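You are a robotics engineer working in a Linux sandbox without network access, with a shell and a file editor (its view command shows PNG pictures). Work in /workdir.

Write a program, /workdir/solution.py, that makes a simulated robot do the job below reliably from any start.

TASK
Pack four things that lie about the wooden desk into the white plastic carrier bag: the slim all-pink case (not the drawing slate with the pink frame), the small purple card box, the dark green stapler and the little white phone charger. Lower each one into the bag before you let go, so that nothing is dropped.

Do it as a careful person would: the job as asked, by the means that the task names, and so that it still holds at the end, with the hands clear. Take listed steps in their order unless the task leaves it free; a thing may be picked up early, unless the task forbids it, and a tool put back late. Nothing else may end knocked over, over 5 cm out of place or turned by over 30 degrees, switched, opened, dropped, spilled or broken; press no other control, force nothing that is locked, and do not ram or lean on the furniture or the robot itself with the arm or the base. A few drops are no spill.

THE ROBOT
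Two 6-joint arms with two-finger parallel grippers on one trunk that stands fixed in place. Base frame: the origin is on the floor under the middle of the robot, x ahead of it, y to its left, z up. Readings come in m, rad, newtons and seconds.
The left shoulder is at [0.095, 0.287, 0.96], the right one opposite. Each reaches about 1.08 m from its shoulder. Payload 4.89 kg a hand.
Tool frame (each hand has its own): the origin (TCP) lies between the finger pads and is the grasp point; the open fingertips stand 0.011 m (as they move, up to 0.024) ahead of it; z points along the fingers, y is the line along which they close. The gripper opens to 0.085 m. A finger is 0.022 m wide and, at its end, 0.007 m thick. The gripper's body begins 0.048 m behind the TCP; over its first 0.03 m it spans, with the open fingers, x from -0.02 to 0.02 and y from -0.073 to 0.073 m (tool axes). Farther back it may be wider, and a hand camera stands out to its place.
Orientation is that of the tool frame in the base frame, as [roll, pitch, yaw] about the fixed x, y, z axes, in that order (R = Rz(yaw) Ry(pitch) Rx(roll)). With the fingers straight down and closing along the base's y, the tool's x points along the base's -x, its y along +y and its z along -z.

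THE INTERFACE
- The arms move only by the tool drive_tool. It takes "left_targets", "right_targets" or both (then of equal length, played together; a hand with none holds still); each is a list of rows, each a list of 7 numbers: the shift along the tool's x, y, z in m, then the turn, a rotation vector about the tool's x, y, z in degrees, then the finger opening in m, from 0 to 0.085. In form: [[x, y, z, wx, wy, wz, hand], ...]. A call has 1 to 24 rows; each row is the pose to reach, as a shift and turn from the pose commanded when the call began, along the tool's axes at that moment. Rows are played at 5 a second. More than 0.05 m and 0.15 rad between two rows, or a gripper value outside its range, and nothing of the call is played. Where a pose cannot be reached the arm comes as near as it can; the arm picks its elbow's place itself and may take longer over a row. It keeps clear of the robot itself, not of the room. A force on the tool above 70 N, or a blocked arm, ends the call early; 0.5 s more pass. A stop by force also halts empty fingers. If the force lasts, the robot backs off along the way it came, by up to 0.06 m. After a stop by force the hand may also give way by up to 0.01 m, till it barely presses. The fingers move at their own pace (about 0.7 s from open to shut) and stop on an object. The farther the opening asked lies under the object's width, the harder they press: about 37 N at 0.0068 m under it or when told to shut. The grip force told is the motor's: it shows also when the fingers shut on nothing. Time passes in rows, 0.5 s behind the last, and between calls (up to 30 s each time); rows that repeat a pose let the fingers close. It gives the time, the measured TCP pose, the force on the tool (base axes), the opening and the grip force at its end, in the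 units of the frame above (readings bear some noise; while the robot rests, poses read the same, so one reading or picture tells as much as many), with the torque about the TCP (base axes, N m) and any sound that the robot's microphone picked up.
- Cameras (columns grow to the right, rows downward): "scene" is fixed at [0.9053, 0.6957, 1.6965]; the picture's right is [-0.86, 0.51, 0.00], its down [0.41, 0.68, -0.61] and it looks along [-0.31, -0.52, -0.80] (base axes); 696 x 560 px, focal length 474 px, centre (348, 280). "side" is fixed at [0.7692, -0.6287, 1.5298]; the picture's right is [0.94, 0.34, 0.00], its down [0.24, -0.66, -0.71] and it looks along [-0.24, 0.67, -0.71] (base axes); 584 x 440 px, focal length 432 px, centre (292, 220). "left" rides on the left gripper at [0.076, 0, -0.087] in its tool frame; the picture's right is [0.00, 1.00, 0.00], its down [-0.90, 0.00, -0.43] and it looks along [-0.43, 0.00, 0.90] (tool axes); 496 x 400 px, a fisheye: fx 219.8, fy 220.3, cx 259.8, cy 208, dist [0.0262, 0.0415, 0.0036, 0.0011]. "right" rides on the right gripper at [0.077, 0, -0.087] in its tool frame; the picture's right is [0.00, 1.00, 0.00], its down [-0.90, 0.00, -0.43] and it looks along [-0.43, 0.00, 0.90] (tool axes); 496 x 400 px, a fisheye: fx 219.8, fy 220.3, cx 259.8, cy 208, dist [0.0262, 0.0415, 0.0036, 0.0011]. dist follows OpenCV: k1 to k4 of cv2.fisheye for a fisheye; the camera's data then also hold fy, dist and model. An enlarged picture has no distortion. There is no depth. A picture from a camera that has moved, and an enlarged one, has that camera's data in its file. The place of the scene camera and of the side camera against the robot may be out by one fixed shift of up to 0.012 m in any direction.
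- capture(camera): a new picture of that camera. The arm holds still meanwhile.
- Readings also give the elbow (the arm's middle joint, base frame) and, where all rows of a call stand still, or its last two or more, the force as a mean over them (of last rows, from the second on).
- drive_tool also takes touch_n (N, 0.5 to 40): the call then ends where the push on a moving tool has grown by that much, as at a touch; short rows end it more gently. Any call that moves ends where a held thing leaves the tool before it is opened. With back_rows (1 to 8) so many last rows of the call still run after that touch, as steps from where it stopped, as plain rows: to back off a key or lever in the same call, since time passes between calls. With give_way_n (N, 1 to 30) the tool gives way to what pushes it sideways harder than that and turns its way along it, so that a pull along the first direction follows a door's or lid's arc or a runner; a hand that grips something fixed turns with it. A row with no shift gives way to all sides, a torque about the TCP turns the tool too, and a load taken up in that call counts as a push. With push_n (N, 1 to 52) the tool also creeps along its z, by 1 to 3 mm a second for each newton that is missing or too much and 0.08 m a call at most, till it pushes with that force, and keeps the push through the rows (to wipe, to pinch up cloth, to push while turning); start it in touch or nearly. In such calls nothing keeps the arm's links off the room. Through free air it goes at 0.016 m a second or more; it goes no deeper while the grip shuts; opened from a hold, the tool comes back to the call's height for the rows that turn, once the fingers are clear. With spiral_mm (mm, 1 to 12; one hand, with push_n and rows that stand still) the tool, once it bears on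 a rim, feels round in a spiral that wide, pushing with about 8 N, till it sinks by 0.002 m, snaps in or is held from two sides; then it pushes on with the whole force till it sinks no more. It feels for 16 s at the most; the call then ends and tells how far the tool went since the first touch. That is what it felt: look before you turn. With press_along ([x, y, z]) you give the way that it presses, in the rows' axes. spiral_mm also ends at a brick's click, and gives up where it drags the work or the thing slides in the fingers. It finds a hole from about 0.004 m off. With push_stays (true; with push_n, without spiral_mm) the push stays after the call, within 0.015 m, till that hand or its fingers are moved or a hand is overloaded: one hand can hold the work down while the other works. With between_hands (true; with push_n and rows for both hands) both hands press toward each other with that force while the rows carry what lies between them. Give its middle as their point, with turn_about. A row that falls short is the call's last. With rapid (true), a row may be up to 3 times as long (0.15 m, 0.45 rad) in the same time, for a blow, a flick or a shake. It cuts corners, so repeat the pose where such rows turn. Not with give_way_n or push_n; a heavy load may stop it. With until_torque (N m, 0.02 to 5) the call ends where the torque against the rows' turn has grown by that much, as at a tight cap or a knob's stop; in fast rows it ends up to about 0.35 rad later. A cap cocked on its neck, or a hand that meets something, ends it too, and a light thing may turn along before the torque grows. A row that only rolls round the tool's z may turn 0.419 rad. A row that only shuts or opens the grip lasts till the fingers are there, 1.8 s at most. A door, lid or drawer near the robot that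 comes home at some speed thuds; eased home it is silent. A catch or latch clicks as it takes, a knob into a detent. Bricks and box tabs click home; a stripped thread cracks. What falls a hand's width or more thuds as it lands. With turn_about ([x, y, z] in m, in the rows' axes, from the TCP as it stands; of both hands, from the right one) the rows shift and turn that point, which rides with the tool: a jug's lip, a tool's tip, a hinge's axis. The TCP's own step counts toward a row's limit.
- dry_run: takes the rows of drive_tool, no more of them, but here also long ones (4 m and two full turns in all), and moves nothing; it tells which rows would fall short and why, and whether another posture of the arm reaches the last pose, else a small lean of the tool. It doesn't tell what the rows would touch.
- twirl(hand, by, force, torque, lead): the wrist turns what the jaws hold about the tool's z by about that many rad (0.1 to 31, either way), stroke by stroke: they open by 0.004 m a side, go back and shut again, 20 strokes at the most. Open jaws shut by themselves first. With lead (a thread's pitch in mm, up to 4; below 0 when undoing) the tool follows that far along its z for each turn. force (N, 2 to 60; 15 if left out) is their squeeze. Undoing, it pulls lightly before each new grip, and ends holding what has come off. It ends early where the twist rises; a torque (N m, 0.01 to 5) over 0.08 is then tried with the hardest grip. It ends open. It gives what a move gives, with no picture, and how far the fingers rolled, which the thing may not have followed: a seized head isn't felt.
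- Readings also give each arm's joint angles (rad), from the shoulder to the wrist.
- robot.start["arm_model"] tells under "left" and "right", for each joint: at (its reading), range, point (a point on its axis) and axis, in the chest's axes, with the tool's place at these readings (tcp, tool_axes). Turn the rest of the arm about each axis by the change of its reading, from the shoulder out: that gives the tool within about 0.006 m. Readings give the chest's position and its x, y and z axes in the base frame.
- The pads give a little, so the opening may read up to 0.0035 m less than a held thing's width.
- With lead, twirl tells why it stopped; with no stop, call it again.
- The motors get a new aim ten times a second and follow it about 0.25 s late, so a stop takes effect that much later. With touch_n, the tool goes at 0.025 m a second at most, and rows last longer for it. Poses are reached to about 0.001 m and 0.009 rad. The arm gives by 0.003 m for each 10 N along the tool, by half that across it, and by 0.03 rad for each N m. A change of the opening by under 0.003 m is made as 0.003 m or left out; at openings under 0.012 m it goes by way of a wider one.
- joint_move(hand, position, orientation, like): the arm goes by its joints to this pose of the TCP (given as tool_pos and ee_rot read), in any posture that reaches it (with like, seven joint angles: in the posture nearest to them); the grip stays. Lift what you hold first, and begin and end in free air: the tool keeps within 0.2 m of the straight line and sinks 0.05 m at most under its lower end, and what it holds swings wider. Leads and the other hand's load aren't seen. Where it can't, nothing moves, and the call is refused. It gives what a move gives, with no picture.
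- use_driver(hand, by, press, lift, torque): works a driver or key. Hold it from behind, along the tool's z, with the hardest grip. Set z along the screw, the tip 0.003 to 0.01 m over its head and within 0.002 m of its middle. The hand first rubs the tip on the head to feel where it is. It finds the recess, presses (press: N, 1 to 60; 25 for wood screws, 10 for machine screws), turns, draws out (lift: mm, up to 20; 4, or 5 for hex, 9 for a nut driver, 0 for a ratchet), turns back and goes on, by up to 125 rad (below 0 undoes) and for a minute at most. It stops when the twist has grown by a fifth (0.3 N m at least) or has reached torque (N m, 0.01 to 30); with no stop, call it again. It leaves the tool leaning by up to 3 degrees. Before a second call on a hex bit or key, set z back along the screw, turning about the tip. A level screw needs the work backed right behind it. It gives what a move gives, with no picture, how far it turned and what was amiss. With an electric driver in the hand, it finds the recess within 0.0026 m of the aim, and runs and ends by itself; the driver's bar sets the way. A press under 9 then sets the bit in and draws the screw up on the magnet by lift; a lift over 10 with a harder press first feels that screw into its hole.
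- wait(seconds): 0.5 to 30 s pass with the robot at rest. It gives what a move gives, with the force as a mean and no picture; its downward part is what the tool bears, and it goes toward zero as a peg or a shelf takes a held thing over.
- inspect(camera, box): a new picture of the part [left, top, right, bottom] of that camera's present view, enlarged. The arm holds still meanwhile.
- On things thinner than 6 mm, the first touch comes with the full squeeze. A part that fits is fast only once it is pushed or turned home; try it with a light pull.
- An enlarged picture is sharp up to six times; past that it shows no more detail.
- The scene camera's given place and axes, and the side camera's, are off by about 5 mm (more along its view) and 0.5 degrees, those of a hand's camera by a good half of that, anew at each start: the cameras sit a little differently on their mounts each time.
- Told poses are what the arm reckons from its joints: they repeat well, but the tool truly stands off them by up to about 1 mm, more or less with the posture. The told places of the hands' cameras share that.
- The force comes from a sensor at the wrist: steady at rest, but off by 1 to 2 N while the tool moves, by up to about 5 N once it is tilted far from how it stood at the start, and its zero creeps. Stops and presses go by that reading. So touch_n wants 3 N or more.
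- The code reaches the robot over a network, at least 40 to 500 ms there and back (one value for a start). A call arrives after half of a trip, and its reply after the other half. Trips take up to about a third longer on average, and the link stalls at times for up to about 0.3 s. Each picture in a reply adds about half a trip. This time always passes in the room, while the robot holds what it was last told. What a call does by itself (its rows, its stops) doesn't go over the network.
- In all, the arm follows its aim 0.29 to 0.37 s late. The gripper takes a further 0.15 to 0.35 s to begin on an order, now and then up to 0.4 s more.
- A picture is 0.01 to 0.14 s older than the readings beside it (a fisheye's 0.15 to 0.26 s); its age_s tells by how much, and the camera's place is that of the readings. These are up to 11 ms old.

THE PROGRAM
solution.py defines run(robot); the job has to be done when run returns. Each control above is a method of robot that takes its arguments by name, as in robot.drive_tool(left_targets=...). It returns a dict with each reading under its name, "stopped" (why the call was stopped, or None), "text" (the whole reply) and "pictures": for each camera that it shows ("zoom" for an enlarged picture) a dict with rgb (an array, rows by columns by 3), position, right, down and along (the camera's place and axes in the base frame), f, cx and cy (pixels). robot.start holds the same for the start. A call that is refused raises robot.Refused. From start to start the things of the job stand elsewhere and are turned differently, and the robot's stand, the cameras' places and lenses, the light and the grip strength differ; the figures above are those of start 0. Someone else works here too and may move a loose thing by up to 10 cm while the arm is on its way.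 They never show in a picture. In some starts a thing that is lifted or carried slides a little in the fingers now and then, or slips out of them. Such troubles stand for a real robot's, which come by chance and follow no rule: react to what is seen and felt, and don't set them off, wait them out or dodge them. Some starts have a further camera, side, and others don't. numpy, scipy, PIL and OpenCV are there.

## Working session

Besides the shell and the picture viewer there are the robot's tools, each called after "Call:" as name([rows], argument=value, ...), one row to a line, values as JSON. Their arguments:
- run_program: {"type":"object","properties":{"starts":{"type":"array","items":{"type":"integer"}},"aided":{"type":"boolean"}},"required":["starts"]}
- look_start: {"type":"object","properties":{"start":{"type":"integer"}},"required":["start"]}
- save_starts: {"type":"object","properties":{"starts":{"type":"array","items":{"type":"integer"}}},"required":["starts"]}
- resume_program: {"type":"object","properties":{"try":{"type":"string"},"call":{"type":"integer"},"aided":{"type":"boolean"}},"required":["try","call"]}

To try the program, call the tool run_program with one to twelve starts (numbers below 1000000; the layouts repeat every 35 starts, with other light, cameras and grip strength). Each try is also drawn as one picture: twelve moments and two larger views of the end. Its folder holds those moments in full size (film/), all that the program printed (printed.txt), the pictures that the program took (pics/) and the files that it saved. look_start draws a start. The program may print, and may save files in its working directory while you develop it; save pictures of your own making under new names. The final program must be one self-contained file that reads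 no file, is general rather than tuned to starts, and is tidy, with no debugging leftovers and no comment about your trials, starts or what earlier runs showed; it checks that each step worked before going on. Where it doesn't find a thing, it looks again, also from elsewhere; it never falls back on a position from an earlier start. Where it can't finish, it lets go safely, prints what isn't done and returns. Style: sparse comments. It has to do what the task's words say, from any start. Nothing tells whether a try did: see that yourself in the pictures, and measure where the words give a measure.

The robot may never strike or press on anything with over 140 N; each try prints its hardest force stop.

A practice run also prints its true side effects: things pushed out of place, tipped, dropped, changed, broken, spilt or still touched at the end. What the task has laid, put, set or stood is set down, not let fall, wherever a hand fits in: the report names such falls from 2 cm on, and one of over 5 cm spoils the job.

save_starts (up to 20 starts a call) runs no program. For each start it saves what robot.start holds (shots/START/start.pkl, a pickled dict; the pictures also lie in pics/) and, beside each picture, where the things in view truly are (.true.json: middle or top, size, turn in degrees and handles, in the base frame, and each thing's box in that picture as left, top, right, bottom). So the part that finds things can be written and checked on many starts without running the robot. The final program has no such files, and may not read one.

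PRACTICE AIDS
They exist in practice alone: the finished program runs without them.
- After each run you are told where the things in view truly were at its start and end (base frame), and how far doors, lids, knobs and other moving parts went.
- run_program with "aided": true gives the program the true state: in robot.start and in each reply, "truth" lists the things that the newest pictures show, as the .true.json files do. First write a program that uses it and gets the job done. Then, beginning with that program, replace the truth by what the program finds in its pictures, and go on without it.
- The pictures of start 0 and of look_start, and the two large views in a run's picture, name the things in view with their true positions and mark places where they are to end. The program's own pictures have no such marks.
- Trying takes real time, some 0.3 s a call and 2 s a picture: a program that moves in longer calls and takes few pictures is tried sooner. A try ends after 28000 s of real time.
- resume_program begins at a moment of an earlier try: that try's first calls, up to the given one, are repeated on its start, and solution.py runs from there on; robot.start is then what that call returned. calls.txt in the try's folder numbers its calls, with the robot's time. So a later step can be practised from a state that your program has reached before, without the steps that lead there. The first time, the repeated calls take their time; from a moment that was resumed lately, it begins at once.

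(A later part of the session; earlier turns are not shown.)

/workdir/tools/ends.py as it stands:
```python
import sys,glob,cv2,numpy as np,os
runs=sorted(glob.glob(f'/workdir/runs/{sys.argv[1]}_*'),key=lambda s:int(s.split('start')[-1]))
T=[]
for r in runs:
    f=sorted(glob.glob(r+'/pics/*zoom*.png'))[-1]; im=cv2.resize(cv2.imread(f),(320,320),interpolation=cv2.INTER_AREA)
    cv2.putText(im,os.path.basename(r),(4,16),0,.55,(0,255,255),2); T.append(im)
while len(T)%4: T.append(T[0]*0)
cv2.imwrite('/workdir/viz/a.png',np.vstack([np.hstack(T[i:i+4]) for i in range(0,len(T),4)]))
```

View /workdir/viz/a.png

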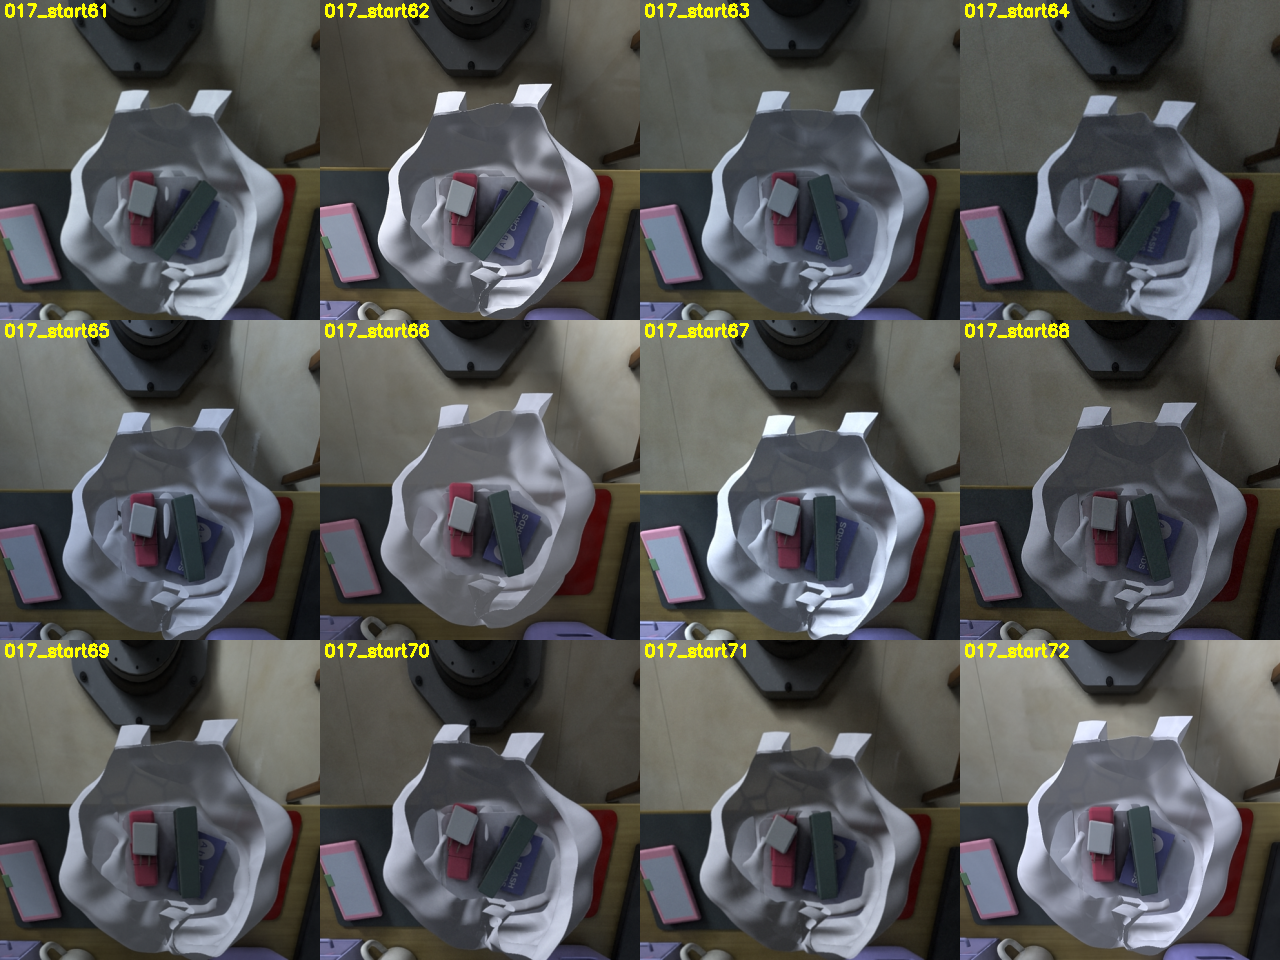

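View /workdir/runs/017_start70/film.png

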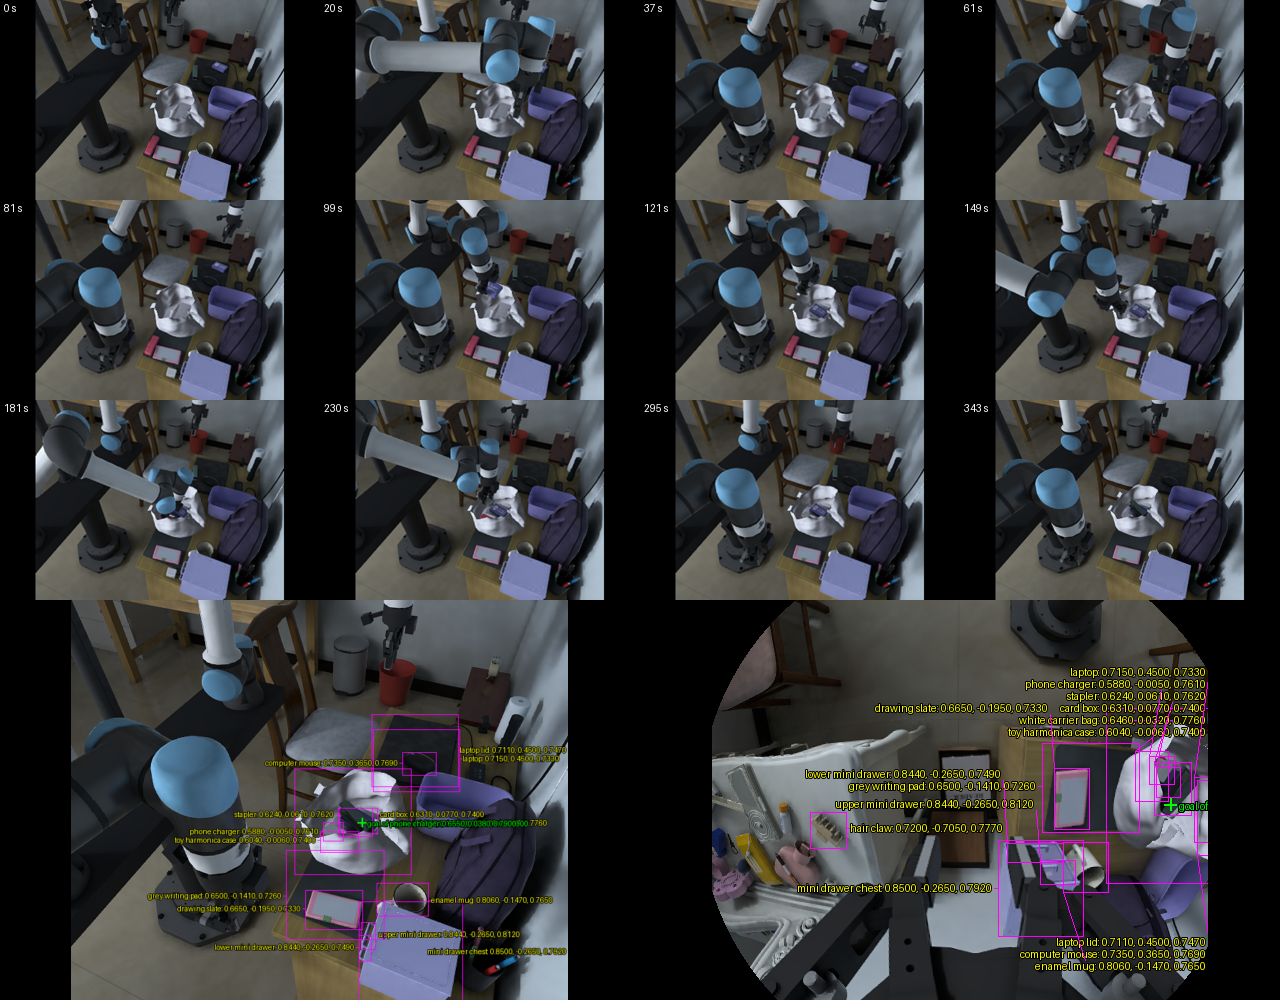

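Call:
run_program(starts=[7003,14004,21005,28006,35007,42008,49009,56010,63011,70012,77013,84014], aided=false)

```text
start 7003: the program ran to its end; ended at 400 s after 230 calls; force stops 0; side effects: none; picture: runs/018_start7003/film.png
truly, at the start (base frame, m): toy harmonica case middle [0.578, -0.13, 0.738], turned -90.0 degrees; white carrier bag middle [0.646, 0.082, 0.778]; card box middle [0.759, 0.537, 0.76], turned 20.0 degrees; stapler middle [0.63, 0.42, 0.762], turned -90.0 degrees; phone charger middle [0.723, -0.219, 0.736], turned -85.0 degrees; drawing slate middle [0.665, -0.145, 0.733], turned -82.0 degrees; grey writing pad middle [0.65, -0.091, 0.726], turned -90.0 degrees; eraser middle [0.81, -0.205, 0.805], turned -75.0 degrees; upper mini drawer middle [0.844, -0.215, 0.812], slid to 0.0 (shut 0.0, open 0.105)
truly, at the end (base frame, m): toy harmonica case middle [0.607, 0.051, 0.74], turned -9.0 degrees; white carrier bag middle [0.643, 0.081, 0.776]; card box middle [0.631, 0.126, 0.74], turned -17.0 degrees; stapler middle [0.616, 0.116, 0.762], turned 15.0 degrees; phone charger middle [0.598, 0.048, 0.761], turned -108.0 degrees; laptop lid middle [0.711, 0.5, 0.747], turned to -0.0 degrees (shut 0.0, open 125.0); computer mouse middle [0.735, 0.415, 0.769], turned 70.0 degrees; laptop middle [0.715, 0.5, 0.733], turned -87.0 degrees; eraser middle [0.81, -0.205, 0.805], turned -75.0 degrees; upper mini drawer middle [0.844, -0.215, 0.812], slid to 0.0 (shut 0.0, open 0.105); drawing slate middle [0.665, -0.145, 0.733], turned -82.0 degrees; mini drawer chest middle [0.85, -0.215, 0.792], turned -90.0 degrees; eraser middle [0.81, -0.225, 0.742], turned -75.0 degrees; grey writing pad middle [0.65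, -0.091, 0.726], turned -90.0 degrees; lower mini drawer middle [0.844, -0.215, 0.749], slid to 0.0 (shut 0.0, open 0.105); hair claw middle [0.72, -0.655, 0.777], turned -140.0 degrees
truly, parts that move: upper mini drawer slides from 0 (shut) to 105 (open) mm: 0 at the start, 0 to 0 on the way, 0 at the end; green stapler arm turns from 0 (shut) to 6 (open) degrees: -0 at the start, -0 to -0 on the way, -0 at the end; laptop lid turns from 0 (shut) to 125 (open) degrees: -0 at the start, -0 to -0 on the way, -0 at the end; lower mini drawer slides from 0 (shut) to 105 (open) mm: 0 at the start, 0 to 0 on the way, 0 at the end; torch button slides from 0 (shut) to 2 (open) mm: -0 at the start, -0 to -0 on the way, -0 at the end; keyboard tray slides from 0 (shut) to 240 (open) mm: 0 at the start, 0 to 0 on the way, 0 at the end; top desk drawer slides from 0 (shut) to 292 (open) mm: 0 at the start, 0 to 0 on the way, 0 at the end
All four things are in the bag.

start 14004: the program ran to its end; ended at 361 s after 200 calls; force stops 0; side effects: none; picture: runs/018_start14004/film.png
truly, at the start (base frame, m): toy harmonica case middle [0.628, -0.13, 0.738], turned -90.0 degrees; white carrier bag middle [0.696, 0.082, 0.778]; card box middle [0.713, 0.578, 0.76], turned -132.0 degrees; stapler middle [0.68, 0.42, 0.762], turned -90.0 degrees; phone charger middle [0.643, -0.225, 0.736], turned -101.0 degrees
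truly, at the end (base frame, m): toy harmonica case middle [0.658, 0.046, 0.74], turned -3.0 degrees; white carrier bag middle [0.691, 0.08, 0.775]; card box middle [0.683, 0.126, 0.74], turned 163.0 degrees; stapler middle [0.669, 0.109, 0.762], turned -12.0 degrees; phone charger middle [0.648, 0.043, 0.76], turned -125.0 degrees; laptop lid middle [0.761, 0.5, 0.747], turned to -0.0 degrees (shut 0.0, open 125.0); computer mouse middle [0.785, 0.415, 0.769], turned 70.0 degrees; laptop middle [0.765, 0.5, 0.733], turned -87.0 degrees; drawing slate middle [0.715, -0.145, 0.733], turned -82.0 degrees; eraser middle [0.86, -0.205, 0.805], turned -75.0 degrees; upper mini drawer middle [0.894, -0.215, 0.812], slid to 0.0 (shut 0.0, open 0.105); grey writing pad middle [0.7, -0.091, 0.726], turned -90.0 degrees; eraser middle [0.86, -0.225, 0.742], turned -75.0 degrees; mini drawer chest middle [0.9, -0.215, 0.792], turned -90.0 degrees; hair claw middle [0.77, -0.655, 0.777], turned -140.0 degrees; lower mini drawer middle [0.894, -0.215, 0.749], slid to 0.0 (shut 0.0, open 0.105)
truly, parts that move: green stapler arm turns from 0 (shut) to 6 (open) degrees: -0 at the start, -0 to -0 on the way, -0 at the end; laptop lid turns from 0 (shut) to 125 (open) degrees: -0 at the start, -0 to -0 on the way, -0 at the end; upper mini drawer slides from 0 (shut) to 105 (open) mm: 0 at the start, 0 to 0 on the way, 0 at the end; lower mini drawer slides from 0 (shut) to 105 (open) mm: 0 at the start, 0 to 0 on the way, 0 at the end; torch button slides from 0 (shut) to 2 (open) mm: -0 at the start, -0 to -0 on the way, -0 at the end; top desk drawer slides from 0 (shut) to 292 (open) mm: 0 at the start, 0 to 0 on the way, 0 at the end
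All four things are in the bag.

start 21005: the program ran to its end; ended at 369 s after 228 calls; force stops 0; side effects: none; picture: runs/018_start21005/film.png
truly, at the start (base frame, m): toy harmonica case middle [0.628, -0.18, 0.738], turned -90.0 degrees; white carrier bag middle [0.696, 0.032, 0.778]; card box middle [0.742, 0.485, 0.76], turned 162.0 degrees; stapler middle [0.68, 0.37, 0.762], turned -90.0 degrees; phone charger middle [0.773, -0.269, 0.736], turned -85.0 degrees; green stapler arm middle [0.68, 0.367, 0.783], turned to -0.0 degrees (shut 0.0, open 6.0)
truly, at the end (base frame, m): toy harmonica case middle [0.667, -0.001, 0.74], turned 1.0 degrees; white carrier bag middle [0.694, 0.033, 0.776]; card box middle [0.679, 0.078, 0.74], turned 175.0 degrees; stapler middle [0.665, 0.061, 0.762], turned -161.0 degrees; phone charger middle [0.657, -0.003, 0.761], turned -113.0 degrees; laptop lid middle [0.761, 0.45, 0.747], turned to -0.0 degrees (shut 0.0, open 125.0); computer mouse middle [0.785, 0.365, 0.769], turned 70.0 degrees; laptop middle [0.765, 0.45, 0.733], turned -87.0 degrees; drawing slate middle [0.715, -0.195, 0.733], turned -82.0 degrees; eraser middle [0.86, -0.255, 0.805], turned -75.0 degrees; upper mini drawer middle [0.894, -0.265, 0.812], slid to 0.0 (shut 0.0, open 0.105); grey writing pad middle [0.7, -0.141, 0.726], turned -90.0 degrees; eraser middle [0.86, -0.275, 0.742], turned -75.0 degrees; mini drawer chest middle [0.9, -0.265, 0.792], turned -90.0 degrees; school book middle [0.74, 0.485, 0.628], turned 2.0 degrees; hair claw middle [0.77, -0.705, 0.777], turned -140.0 degrees
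truly, parts that move: green stapler arm turns from 0 (shut) to 6 (open) degrees: -0 at the start, -0 to -0 on the way, -0 at the end; laptop lid turns from 0 (shut) to 125 (open) degrees: -0 at the start, -0 to -0 on the way, -0 at the end; upper mini drawer slides from 0 (shut) to 105 (open) mm: 0 at the start, 0 to 0 on the way, 0 at the end; lower mini drawer slides from 0 (shut) to 105 (open) mm: 0 at the start, 0 to 0 on the way, 0 at the end; torch button slides from 0 (shut) to 2 (open) mm: -0 at the start, -0 to -0 on the way, -0 at the end; keyboard tray slides from 0 (shut) to 240 (open) mm: 0 at the start, 0 to 0 on the way, 0 at the end; top desk drawer slides from 0 (shut) to 292 (open) mm: 0 at the start, 0 to 0 on the way, 0 at the end
All four things are in the bag.

start 28006: the program ran to its end; ended at 413 s after 199 calls; force stops 0; side effects: none; picture: runs/018_start28006/film.png
truly, at the start (base frame, m): toy harmonica case middle [0.628, -0.18, 0.738], turned -90.0 degrees; white carrier bag middle [0.696, 0.032, 0.778]; card box middle [0.716, 0.578, 0.76], turned 142.0 degrees; stapler middle [0.832, 0.51, 0.762], turned -101.0 degrees; phone charger middle [0.645, -0.278, 0.736], turned 95.0 degrees
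truly, at the end (base frame, m): toy harmonica case middle [0.652, 0.001, 0.74], turned 0.0 degrees; white carrier bag middle [0.693, 0.031, 0.775]; card box middle [0.678, 0.073, 0.74], turned 166.0 degrees; stapler middle [0.673, 0.059, 0.762], turned 147.0 degrees; phone charger middle [0.633, 0.006, 0.761], turned 56.0 degrees; laptop lid middle [0.761, 0.45, 0.747], turned to -0.0 degrees (shut 0.0, open 125.0); computer mouse middle [0.785, 0.365, 0.769], turned 70.0 degrees; laptop middle [0.765, 0.45, 0.733], turned -87.0 degrees; drawing slate middle [0.715, -0.195, 0.733], turned -82.0 degrees; upper mini drawer middle [0.894, -0.265, 0.812], slid to 0.0 (shut 0.0, open 0.105); grey writing pad middle [0.7, -0.141, 0.726], turned -90.0 degrees; eraser middle [0.86, -0.275, 0.742], turned -75.0 degrees; mini drawer chest middle [0.9, -0.265, 0.792], turned -90.0 degrees; lower mini drawer middle [0.894, -0.265, 0.749], slid to 0.0 (shut 0.0, open 0.105); hair claw middle [0.77, -0.705, 0.777], turned -140.0 degrees
truly, parts that move: laptop lid turns from 0 (shut) to 125 (open) degrees: -0 at the start, -0 to -0 on the way, -0 at the end; green stapler arm turns from 0 (shut) to 6 (open) degrees: -0 at the start, -0 to -0 on the way, -0 at the end; upper mini drawer slides from 0 (shut) to 105 (open) mm: 0 at the start, 0 to 0 on the way, 0 at the end; lower mini drawer slides from 0 (shut) to 105 (open) mm: 0 at the start, 0 to 0 on the way, 0 at the end; torch button slides from 0 (shut) to 2 (open) mm: -0 at the start, -0 to -0 on the way, -0 at the end; top desk drawer slides from 0 (shut) to 292 (open) mm: 0 at the start, 0 to 0 on the way, 0 at the end
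All four things are in the bag.

start 35007: the program ran to its end; ended at 391 s after 200 calls; force stops 0; side effects: none; picture: runs/018_start35007/film.png
truly, at the start (base frame, m): toy harmonica case middle [0.628, -0.18, 0.738], turned -90.0 degrees; white carrier bag middle [0.696, 0.032, 0.778]; card box middle [0.705, 0.578, 0.76], turned 35.0 degrees; stapler middle [0.68, 0.37, 0.762], turned -90.0 degrees; phone charger middle [0.72, -0.282, 0.736], turned -90.0 degrees
truly, at the end (base frame, m): toy harmonica case middle [0.664, -0.005, 0.74], turned 13.0 degrees; white carrier bag middle [0.691, 0.036, 0.775]; card box middle [0.677, 0.084, 0.74], turned -3.0 degrees; stapler middle [0.662, 0.061, 0.762], turned 179.0 degrees; phone charger middle [0.657, -0.001, 0.761], turned -107.0 degrees; laptop lid middle [0.761, 0.45, 0.747], turned to -0.0 degrees (shut 0.0, open 125.0); computer mouse middle [0.785, 0.365, 0.769], turned 70.0 degrees; laptop middle [0.765, 0.45, 0.733], turned -87.0 degrees; drawing slate middle [0.715, -0.195, 0.733], turned -82.0 degrees; upper mini drawer middle [0.894, -0.265, 0.812], slid to 0.0 (shut 0.0, open 0.105); grey writing pad middle [0.7, -0.141, 0.726], turned -90.0 degrees; eraser middle [0.86, -0.275, 0.742], turned -75.0 degrees; mini drawer chest middle [0.9, -0.265, 0.792], turned -90.0 degrees; lower mini drawer middle [0.894, -0.265, 0.749], slid to 0.0 (shut 0.0, open 0.105); hair claw middle [0.77, -0.705, 0.777], turned -140.0 degrees
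truly, parts that move: green stapler arm turns from 0 (shut) to 6 (open) degrees: -0 at the start, -0 to -0 on the way, -0 at the end; laptop lid turns from 0 (shut) to 125 (open) degrees: -0 at the start, -0 to -0 on the way, -0 at the end; upper mini drawer slides from 0 (shut) to 105 (open) mm: 0 at the start, 0 to 0 on the way, 0 at the end; lower mini drawer slides from 0 (shut) to 105 (open) mm: 0 at the start, 0 to 0 on the way, 0 at the end; torch button slides from 0 (shut) to 2 (open) mm: -0 at the start, -0 to -0 on the way, -0 at the end; top desk drawer slides from 0 (shut) to 292 (open) mm: 0 at the start, 0 to 0 on the way, 0 at the end
All four things are in the bag.

start 42008: the program ran to its end; ended at 389 s after 230 calls; force stops 0; side effects: none; picture: runs/018_start42008/film.png
truly, at the start (base frame, m): toy harmonica case middle [0.628, -0.18, 0.738], turned -90.0 degrees; white carrier bag middle [0.696, 0.032, 0.778]; card box middle [0.7, 0.547, 0.76], turned -54.0 degrees; stapler middle [0.68, 0.37, 0.762], turned -90.0 degrees; phone charger middle [0.773, -0.269, 0.736], turned -85.0 degrees; green stapler arm middle [0.68, 0.367, 0.783], turned to -0.0 degrees (shut 0.0, open 6.0); computer mouse middle [0.785, 0.365, 0.769], turned 70.0 degrees; laptop lid middle [0.761, 0.45, 0.747], turned to -0.0 degrees (shut 0.0, open 125.0)
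truly, at the end (base frame, m): toy harmonica case middle [0.662, 0.004, 0.74], turned 6.0 degrees; white carrier bag middle [0.694, 0.031, 0.776]; card box middle [0.68, 0.075, 0.74], turned -17.0 degrees; stapler middle [0.666, 0.063, 0.762], turned -168.0 degrees; phone charger middle [0.651, -0.002, 0.761], turned -108.0 degrees; laptop lid middle [0.761, 0.45, 0.747], turned to -0.0 degrees (shut 0.0, open 125.0); computer mouse middle [0.785, 0.365, 0.769], turned 70.0 degrees; laptop middle [0.765, 0.45, 0.733], turned -87.0 degrees; drawing slate middle [0.715, -0.195, 0.733], turned -82.0 degrees; eraser middle [0.86, -0.255, 0.805], turned -75.0 degrees; upper mini drawer middle [0.894, -0.265, 0.812], slid to 0.0 (shut 0.0, open 0.105); grey writing pad middle [0.7, -0.141, 0.726], turned -90.0 degrees; eraser middle [0.86, -0.275, 0.742], turned -75.0 degrees; mini drawer chest middle [0.9, -0.265, 0.792], turned -90.0 degrees; lower mini drawer middle [0.894, -0.265, 0.749], slid to 0.0 (shut 0.0, open 0.105); hair claw middle [0.77, -0.705, 0.777], turned -140.0 degrees
truly, parts that move: green stapler arm turns from 0 (shut) to 6 (open) degrees: -0 at the start, -0 to -0 on the way, -0 at the end; laptop lid turns from 0 (shut) to 125 (open) degrees: -0 at the start, -0 to -0 on the way, -0 at the end; upper mini drawer slides from 0 (shut) to 105 (open) mm: 0 at the start, 0 to 0 on the way, 0 at the end; lower mini drawer slides from 0 (shut) to 105 (open) mm: 0 at the start, 0 to 0 on the way, 0 at the end; torch button slides from 0 (shut) to 2 (open) mm: -0 at the start, -0 to -0 on the way, -0 at the end; top desk drawer slides from 0 (shut) to 292 (open) mm: 0 at the start, 0 to 0 on the way, 0 at the end
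All four things are in the bag.

start 49009: the program ran to its end; ended at 379 s after 199 calls; force stops 0; side effects: none; picture: runs/018_start49009/film.png
truly, at the start (base frame, m): toy harmonica case middle [0.628, -0.18, 0.738], turned -90.0 degrees; white carrier bag middle [0.696, 0.032, 0.778]; card box middle [0.822, 0.508, 0.76], turned 180.0 degrees; stapler middle [0.74, 0.507, 0.762], turned -98.0 degrees; phone charger middle [0.773, -0.269, 0.736], turned -85.0 degrees
truly, at the end (base frame, m): toy harmonica case middle [0.662, -0.001, 0.74], turned -1.0 degrees; white carrier bag middle [0.694, 0.031, 0.775]; card box middle [0.683, 0.079, 0.74], turned 164.0 degrees; stapler middle [0.663, 0.065, 0.762], turned -149.0 degrees; phone charger middle [0.644, -0.005, 0.761], turned -118.0 degrees; laptop lid middle [0.761, 0.45, 0.747], turned to -0.0 degrees (shut 0.0, open 125.0); computer mouse middle [0.785, 0.365, 0.769], turned 70.0 degrees; laptop middle [0.765, 0.45, 0.733], turned -87.0 degrees; drawing slate middle [0.715, -0.195, 0.733], turned -82.0 degrees; eraser middle [0.86, -0.255, 0.805], turned -75.0 degrees; upper mini drawer middle [0.894, -0.265, 0.812], slid to 0.0 (shut 0.0, open 0.105); grey writing pad middle [0.7, -0.141, 0.726], turned -90.0 degrees; eraser middle [0.86, -0.275, 0.742], turned -75.0 degrees; mini drawer chest middle [0.9, -0.265, 0.792], turned -90.0 degrees; hair claw middle [0.77, -0.705, 0.777], turned -140.0 degrees; lower mini drawer middle [0.894, -0.265, 0.749], slid to 0.0 (shut 0.0, open 0.105)
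truly, parts that move: green stapler arm turns from 0 (shut) to 6 (open) degrees: -0 at the start, -0 to -0 on the way, -0 at the end; laptop lid turns from 0 (shut) to 125 (open) degrees: -0 at the start, -0 to -0 on the way, -0 at the end; upper mini drawer slides from 0 (shut) to 105 (open) mm: 0 at the start, 0 to 0 on the way, 0 at the end; lower mini drawer slides from 0 (shut) to 105 (open) mm: 0 at the start, 0 to 0 on the way, 0 at the end; torch button slides from 0 (shut) to 2 (open) mm: -0 at the start, -0 to -0 on the way, -0 at the end; top desk drawer slides from 0 (shut) to 292 (open) mm: 0 at the start, 0 to 0 on the way, 0 at the end
All four things are in the bag.

start 56010: the program ran to its end; ended at 328 s after 199 calls; force stops 0; side effects: none; picture: runs/018_start56010/film.png
truly, at the start (base frame, m): toy harmonica case middle [0.578, -0.18, 0.738], turned -90.0 degrees; white carrier bag middle [0.646, 0.032, 0.778]; card box middle [0.705, 0.535, 0.76], turned 152.0 degrees; stapler middle [0.63, 0.37, 0.762], turned -90.0 degrees; phone charger middle [0.645, -0.281, 0.736], turned -71.0 degrees; green stapler arm middle [0.63, 0.367, 0.783], turned to -0.0 degrees (shut 0.0, open 6.0)
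truly, at the end (base frame, m): toy harmonica case middle [0.606, 0.002, 0.74], turned -5.0 degrees; white carrier bag middle [0.647, 0.033, 0.775]; card box middle [0.633, 0.078, 0.74], turned 164.0 degrees; stapler middle [0.636, 0.074, 0.762], turned -143.0 degrees; phone charger middle [0.588, -0.006, 0.76], turned -125.0 degrees; laptop lid middle [0.711, 0.45, 0.747], turned to -0.0 degrees (shut 0.0, open 125.0); computer mouse middle [0.735, 0.365, 0.769], turned 70.0 degrees; laptop middle [0.715, 0.45, 0.733], turned -87.0 degrees; eraser middle [0.81, -0.255, 0.805], turned -75.0 degrees; upper mini drawer middle [0.844, -0.265, 0.812], slid to 0.0 (shut 0.0, open 0.105); drawing slate middle [0.665, -0.195, 0.733], turned -82.0 degrees; mini drawer chest middle [0.85, -0.265, 0.792], turned -90.0 degrees; eraser middle [0.81, -0.275, 0.742], turned -75.0 degrees; grey writing pad middle [0.65, -0.141, 0.726], turned -90.0 degrees; lower mini drawer middle [0.844, -0.265, 0.749], slid to 0.0 (shut 0.0, open 0.105); hair claw middle [0.72, -0.705, 0.777], turned -140.0 degrees
truly, parts that move: green stapler arm turns from 0 (shut) to 6 (open) degrees: -0 at the start, -0 to -0 on the way, -0 at the end; laptop lid turns from 0 (shut) to 125 (open) degrees: -0 at the start, -0 to -0 on the way, -0 at the end; upper mini drawer slides from 0 (shut) to 105 (open) mm: 0 at the start, 0 to 0 on the way, 0 at the end; lower mini drawer slides from 0 (shut) to 105 (open) mm: 0 at the start, 0 to 0 on the way, 0 at the end; torch button slides from 0 (shut) to 2 (open) mm: -0 at the start, -0 to -0 on the way, -0 at the end; top desk drawer slides from 0 (shut) to 292 (open) mm: 0 at the start, 0 to 0 on the way, 0 at the end
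All four things are in the bag.

start 63011: the program ran to its end; ended at 378 s after 200 calls; force stops 0; side effects: none; picture: runs/018_start63011/film.png
truly, at the start (base frame, m): toy harmonica case middle [0.578, -0.18, 0.738], turned -90.0 degrees; white carrier bag middle [0.646, 0.032, 0.778]; card box middle [0.776, 0.554, 0.76], turned 28.0 degrees; stapler middle [0.621, 0.349, 0.762], turned 97.0 degrees; phone charger middle [0.723, -0.269, 0.736], turned -85.0 degrees; green stapler arm middle [0.621, 0.352, 0.783], turned to -0.0 degrees (shut 0.0, open 6.0)
truly, at the end (base frame, m): toy harmonica case middle [0.608, -0.002, 0.74], turned -4.0 degrees; white carrier bag middle [0.644, 0.032, 0.775]; card box middle [0.629, 0.077, 0.74], turned -19.0 degrees; stapler middle [0.616, 0.07, 0.762], turned -170.0 degrees; phone charger middle [0.595, 0.0, 0.761], turned -117.0 degrees; laptop lid middle [0.711, 0.45, 0.747], turned to -0.0 degrees (shut 0.0, open 125.0); computer mouse middle [0.735, 0.365, 0.769], turned 70.0 degrees; laptop middle [0.715, 0.45, 0.733], turned -87.0 degrees; eraser middle [0.81, -0.255, 0.805], turned -75.0 degrees; upper mini drawer middle [0.844, -0.265, 0.812], slid to 0.0 (shut 0.0, open 0.105); drawing slate middle [0.665, -0.195, 0.733], turned -82.0 degrees; mini drawer chest middle [0.85, -0.265, 0.792], turned -90.0 degrees; eraser middle [0.81, -0.275, 0.742], turned -75.0 degrees; grey writing pad middle [0.65, -0.141, 0.726], turned -90.0 degrees; lower mini drawer middle [0.844, -0.265, 0.749], slid to 0.0 (shut 0.0, open 0.105); hair claw middle [0.72, -0.705, 0.777], turned -140.0 degrees
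truly, parts that move: green stapler arm turns from 0 (shut) to 6 (open) degrees: -0 at the start, -0 to -0 on the way, -0 at the end; laptop lid turns from 0 (shut) to 125 (open) degrees: -0 at the start, -0 to -0 on the way, -0 at the end; upper mini drawer slides from 0 (shut) to 105 (open) mm: 0 at the start, 0 to 0 on the way, 0 at the end; lower mini drawer slides from 0 (shut) to 105 (open) mm: 0 at the start, 0 to 0 on the way, 0 at the end; torch button slides from 0 (shut) to 2 (open) mm: -0 at the start, -0 to -0 on the way, -0 at the end; top desk drawer slides from 0 (shut) to 292 (open) mm: 0 at the start, 0 to 0 on the way, 0 at the end
All four things are in the bag.

start 70012: the program ran to its end; ended at 352 s after 199 calls; force stops 0; side effects: none; picture: runs/018_start70012/film.png
truly, at the start (base frame, m): toy harmonica case middle [0.628, -0.13, 0.738], turned -90.0 degrees; white carrier bag middle [0.696, 0.082, 0.778]; card box middle [0.695, 0.575, 0.76], turned -168.0 degrees; stapler middle [0.68, 0.42, 0.762], turned -90.0 degrees; phone charger middle [0.773, -0.219, 0.736], turned -85.0 degrees
truly, at the end (base frame, m): toy harmonica case middle [0.662, 0.051, 0.74], turned -4.0 degrees; white carrier bag middle [0.693, 0.082, 0.776]; card box middle [0.681, 0.124, 0.74], turned 164.0 degrees; stapler middle [0.666, 0.108, 0.762], turned -177.0 degrees; phone charger middle [0.641, 0.048, 0.761], turned -119.0 degrees; laptop lid middle [0.761, 0.5, 0.747], turned to -0.0 degrees (shut 0.0, open 125.0); computer mouse middle [0.785, 0.415, 0.769], turned 70.0 degrees; laptop middle [0.765, 0.5, 0.733], turned -87.0 degrees; drawing slate middle [0.715, -0.145, 0.733], turned -82.0 degrees; eraser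 middle [0.86, -0.205, 0.805], turned -75.0 degrees; upper mini drawer middle [0.894, -0.215, 0.812], slid to 0.0 (shut 0.0, open 0.105); grey writing pad middle [0.7, -0.091, 0.726], turned -90.0 degrees; eraser middle [0.86, -0.225, 0.742], turned -75.0 degrees; mini drawer chest middle [0.9, -0.215, 0.792], turned -90.0 degrees; hair claw middle [0.77, -0.655, 0.777], turned -140.0 degrees; lower mini drawer middle [0.894, -0.215, 0.749], slid to 0.0 (shut 0.0, open 0.105)
truly, parts that move: green stapler arm turns from 0 (shut) to 6 (open) degrees: -0 at the start, -0 to -0 on the way, -0 at the end; laptop lid turns from 0 (shut) to 125 (open) degrees: -0 at the start, -0 to -0 on the way, -0 at the end; upper mini drawer slides from 0 (shut) to 105 (open) mm: 0 at the start, 0 to 0 on the way, 0 at the end; lower mini drawer slides from 0 (shut) to 105 (open) mm: 0 at the start, 0 to 0 on the way, 0 at the end; torch button slides from 0 (shut) to 2 (open) mm: -0 at the start, -0 to -0 on the way, -0 at the end; top desk drawer slides from 0 (shut) to 292 (open) mm: 0 at the start, 0 to 0 on the way, 0 at the end
All four things are in the bag.

start 77013: the program ran to its end; ended at 342 s after 201 calls; force stops 0; side effects: none; picture: runs/018_start77013/film.png
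truly, at the start (base frame, m): toy harmonica case middle [0.628, -0.18, 0.738], turned -90.0 degrees; white carrier bag middle [0.696, 0.032, 0.778]; card box middle [0.7, 0.554, 0.76], turned 137.0 degrees; stapler middle [0.68, 0.37, 0.762], turned -90.0 degrees; phone charger middle [0.773, -0.269, 0.736], turned -85.0 degrees
truly, at the end (base frame, m): toy harmonica case middle [0.662, -0.004, 0.74], turned -2.0 degrees; white carrier bag middle [0.695, 0.031, 0.776]; card box middle [0.682, 0.076, 0.74], turned 166.0 degrees; stapler middle [0.67, 0.064, 0.762], turned -160.0 degrees; phone charger middle [0.65, -0.003, 0.761], turned -99.0 degrees; laptop lid middle [0.761, 0.45, 0.747], turned to -0.0 degrees (shut 0.0, open 125.0); computer mouse middle [0.785, 0.365, 0.769], turned 70.0 degrees; laptop middle [0.765, 0.45, 0.733], turned -87.0 degrees; drawing slate middle [0.715, -0.195, 0.733], turned -82.0 degrees; eraser middle [0.86, -0.255, 0.805], turned -75.0 degrees; upper mini drawer middle [0.894, -0.265, 0.812], slid to 0.0 (shut 0.0, open 0.105); grey writing pad middle [0.7, -0.141, 0.726], turned -90.0 degrees; eraser middle [0.86, -0.275, 0.742], turned -75.0 degrees; mini drawer chest middle [0.9, -0.265, 0.792], turned -90.0 degrees; hair claw middle [0.77, -0.705, 0.777], turned -140.0 degrees; lower mini drawer middle [0.894, -0.265, 0.749], slid to 0.0 (shut 0.0, open 0.105)
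truly, parts that move: green stapler arm turns from 0 (shut) to 6 (open) degrees: -0 at the start, -0 to -0 on the way, -0 at the end; laptop lid turns from 0 (shut) to 125 (open) degrees: -0 at the start, -0 to -0 on the way, -0 at the end; upper mini drawer slides from 0 (shut) to 105 (open) mm: 0 at the start, 0 to 0 on the way, 0 at the end; lower mini drawer slides from 0 (shut) to 105 (open) mm: 0 at the start, 0 to 0 on the way, 0 at the end; torch button slides from 0 (shut) to 2 (open) mm: -0 at the start, -0 to -0 on the way, -0 at the end; top desk drawer slides from 0 (shut) to 292 (open) mm: 0 at the start, 0 to 0 on the way, 0 at the end
All four things are in the bag.

start 84014: the program ran to its end; ended at 438 s after 229 calls; force stops 0; side effects: none; picture: runs/018_start84014/film.png
truly, at the start (base frame, m): toy harmonica case middle [0.578, -0.18, 0.738], turned -90.0 degrees; white carrier bag middle [0.646, 0.032, 0.778]; card box middle [0.695, 0.531, 0.76], turned 44.0 degrees; stapler middle [0.617, 0.318, 0.762], turned 89.0 degrees; phone charger middle [0.715, -0.28, 0.736], turned -116.0 degrees; green stapler arm middle [0.617, 0.321, 0.783], turned to -0.0 degrees (shut 0.0, open 6.0); computer mouse middle [0.735, 0.365, 0.769], turned 70.0 degrees; laptop lid middle [0.711, 0.45, 0.747], turned to -0.0 degrees (shut 0.0, open 125.0)
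truly, at the end (base frame, m): toy harmonica case middle [0.61, 0.001, 0.74], turned -1.0 degrees; white carrier bag middle [0.643, 0.032, 0.776]; card box middle [0.628, 0.071, 0.74], turned -25.0 degrees; stapler middle [0.62, 0.054, 0.762], turned 173.0 degrees; phone charger middle [0.596, -0.005, 0.761], turned -124.0 degrees; laptop lid middle [0.711, 0.45, 0.747], turned to -0.0 degrees (shut 0.0, open 125.0); computer mouse middle [0.735, 0.365, 0.769], turned 70.0 degrees; laptop middle [0.715, 0.45, 0.733], turned -87.0 degrees; eraser middle [0.81, -0.255, 0.805], turned -75.0 degrees; upper mini drawer middle [0.844, -0.265, 0.812], slid to 0.0 (shut 0.0, open 0.105); drawing slate middle [0.665, -0.195, 0.733], turned -82.0 degrees; eraser middle [0.81, -0.275, 0.742], turned -75.0 degrees; mini drawer chest middle [0.85, -0.265, 0.792], turned -90.0 degrees; grey writing pad middle [0.65, -0.141, 0.726], turned -90.0 degrees; lower mini drawer middle [0.844, -0.265, 0.749], slid to 0.0 (shut 0.0, open 0.105); hair claw middle [0.72, -0.705, 0.777], turned -140.0 degrees
truly, parts that move: green stapler arm turns from 0 (shut) to 6 (open) degrees: -0 at the start, -0 to -0 on the way, -0 at the end; laptop lid turns from 0 (shut) to 125 (open) degrees: -0 at the start, -0 to -0 on the way, -0 at the end; upper mini drawer slides from 0 (shut) to 105 (open) mm: 0 at the start, 0 to 0 on the way, 0 at the end; lower mini drawer slides from 0 (shut) to 105 (open) mm: 0 at the start, 0 to 0 on the way, 0 at the end; torch button slides from 0 (shut) to 2 (open) mm: -0 at the start, -0 to -0 on the way, -0 at the end; top desk drawer slides from 0 (shut) to 292 (open) mm: 0 at the start, 0 to 0 on the way, 0 at the end
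All four things are in the bag.
```

```bash
cd /workdir; python tools/ends.py 018
```

```text
(no output)
```

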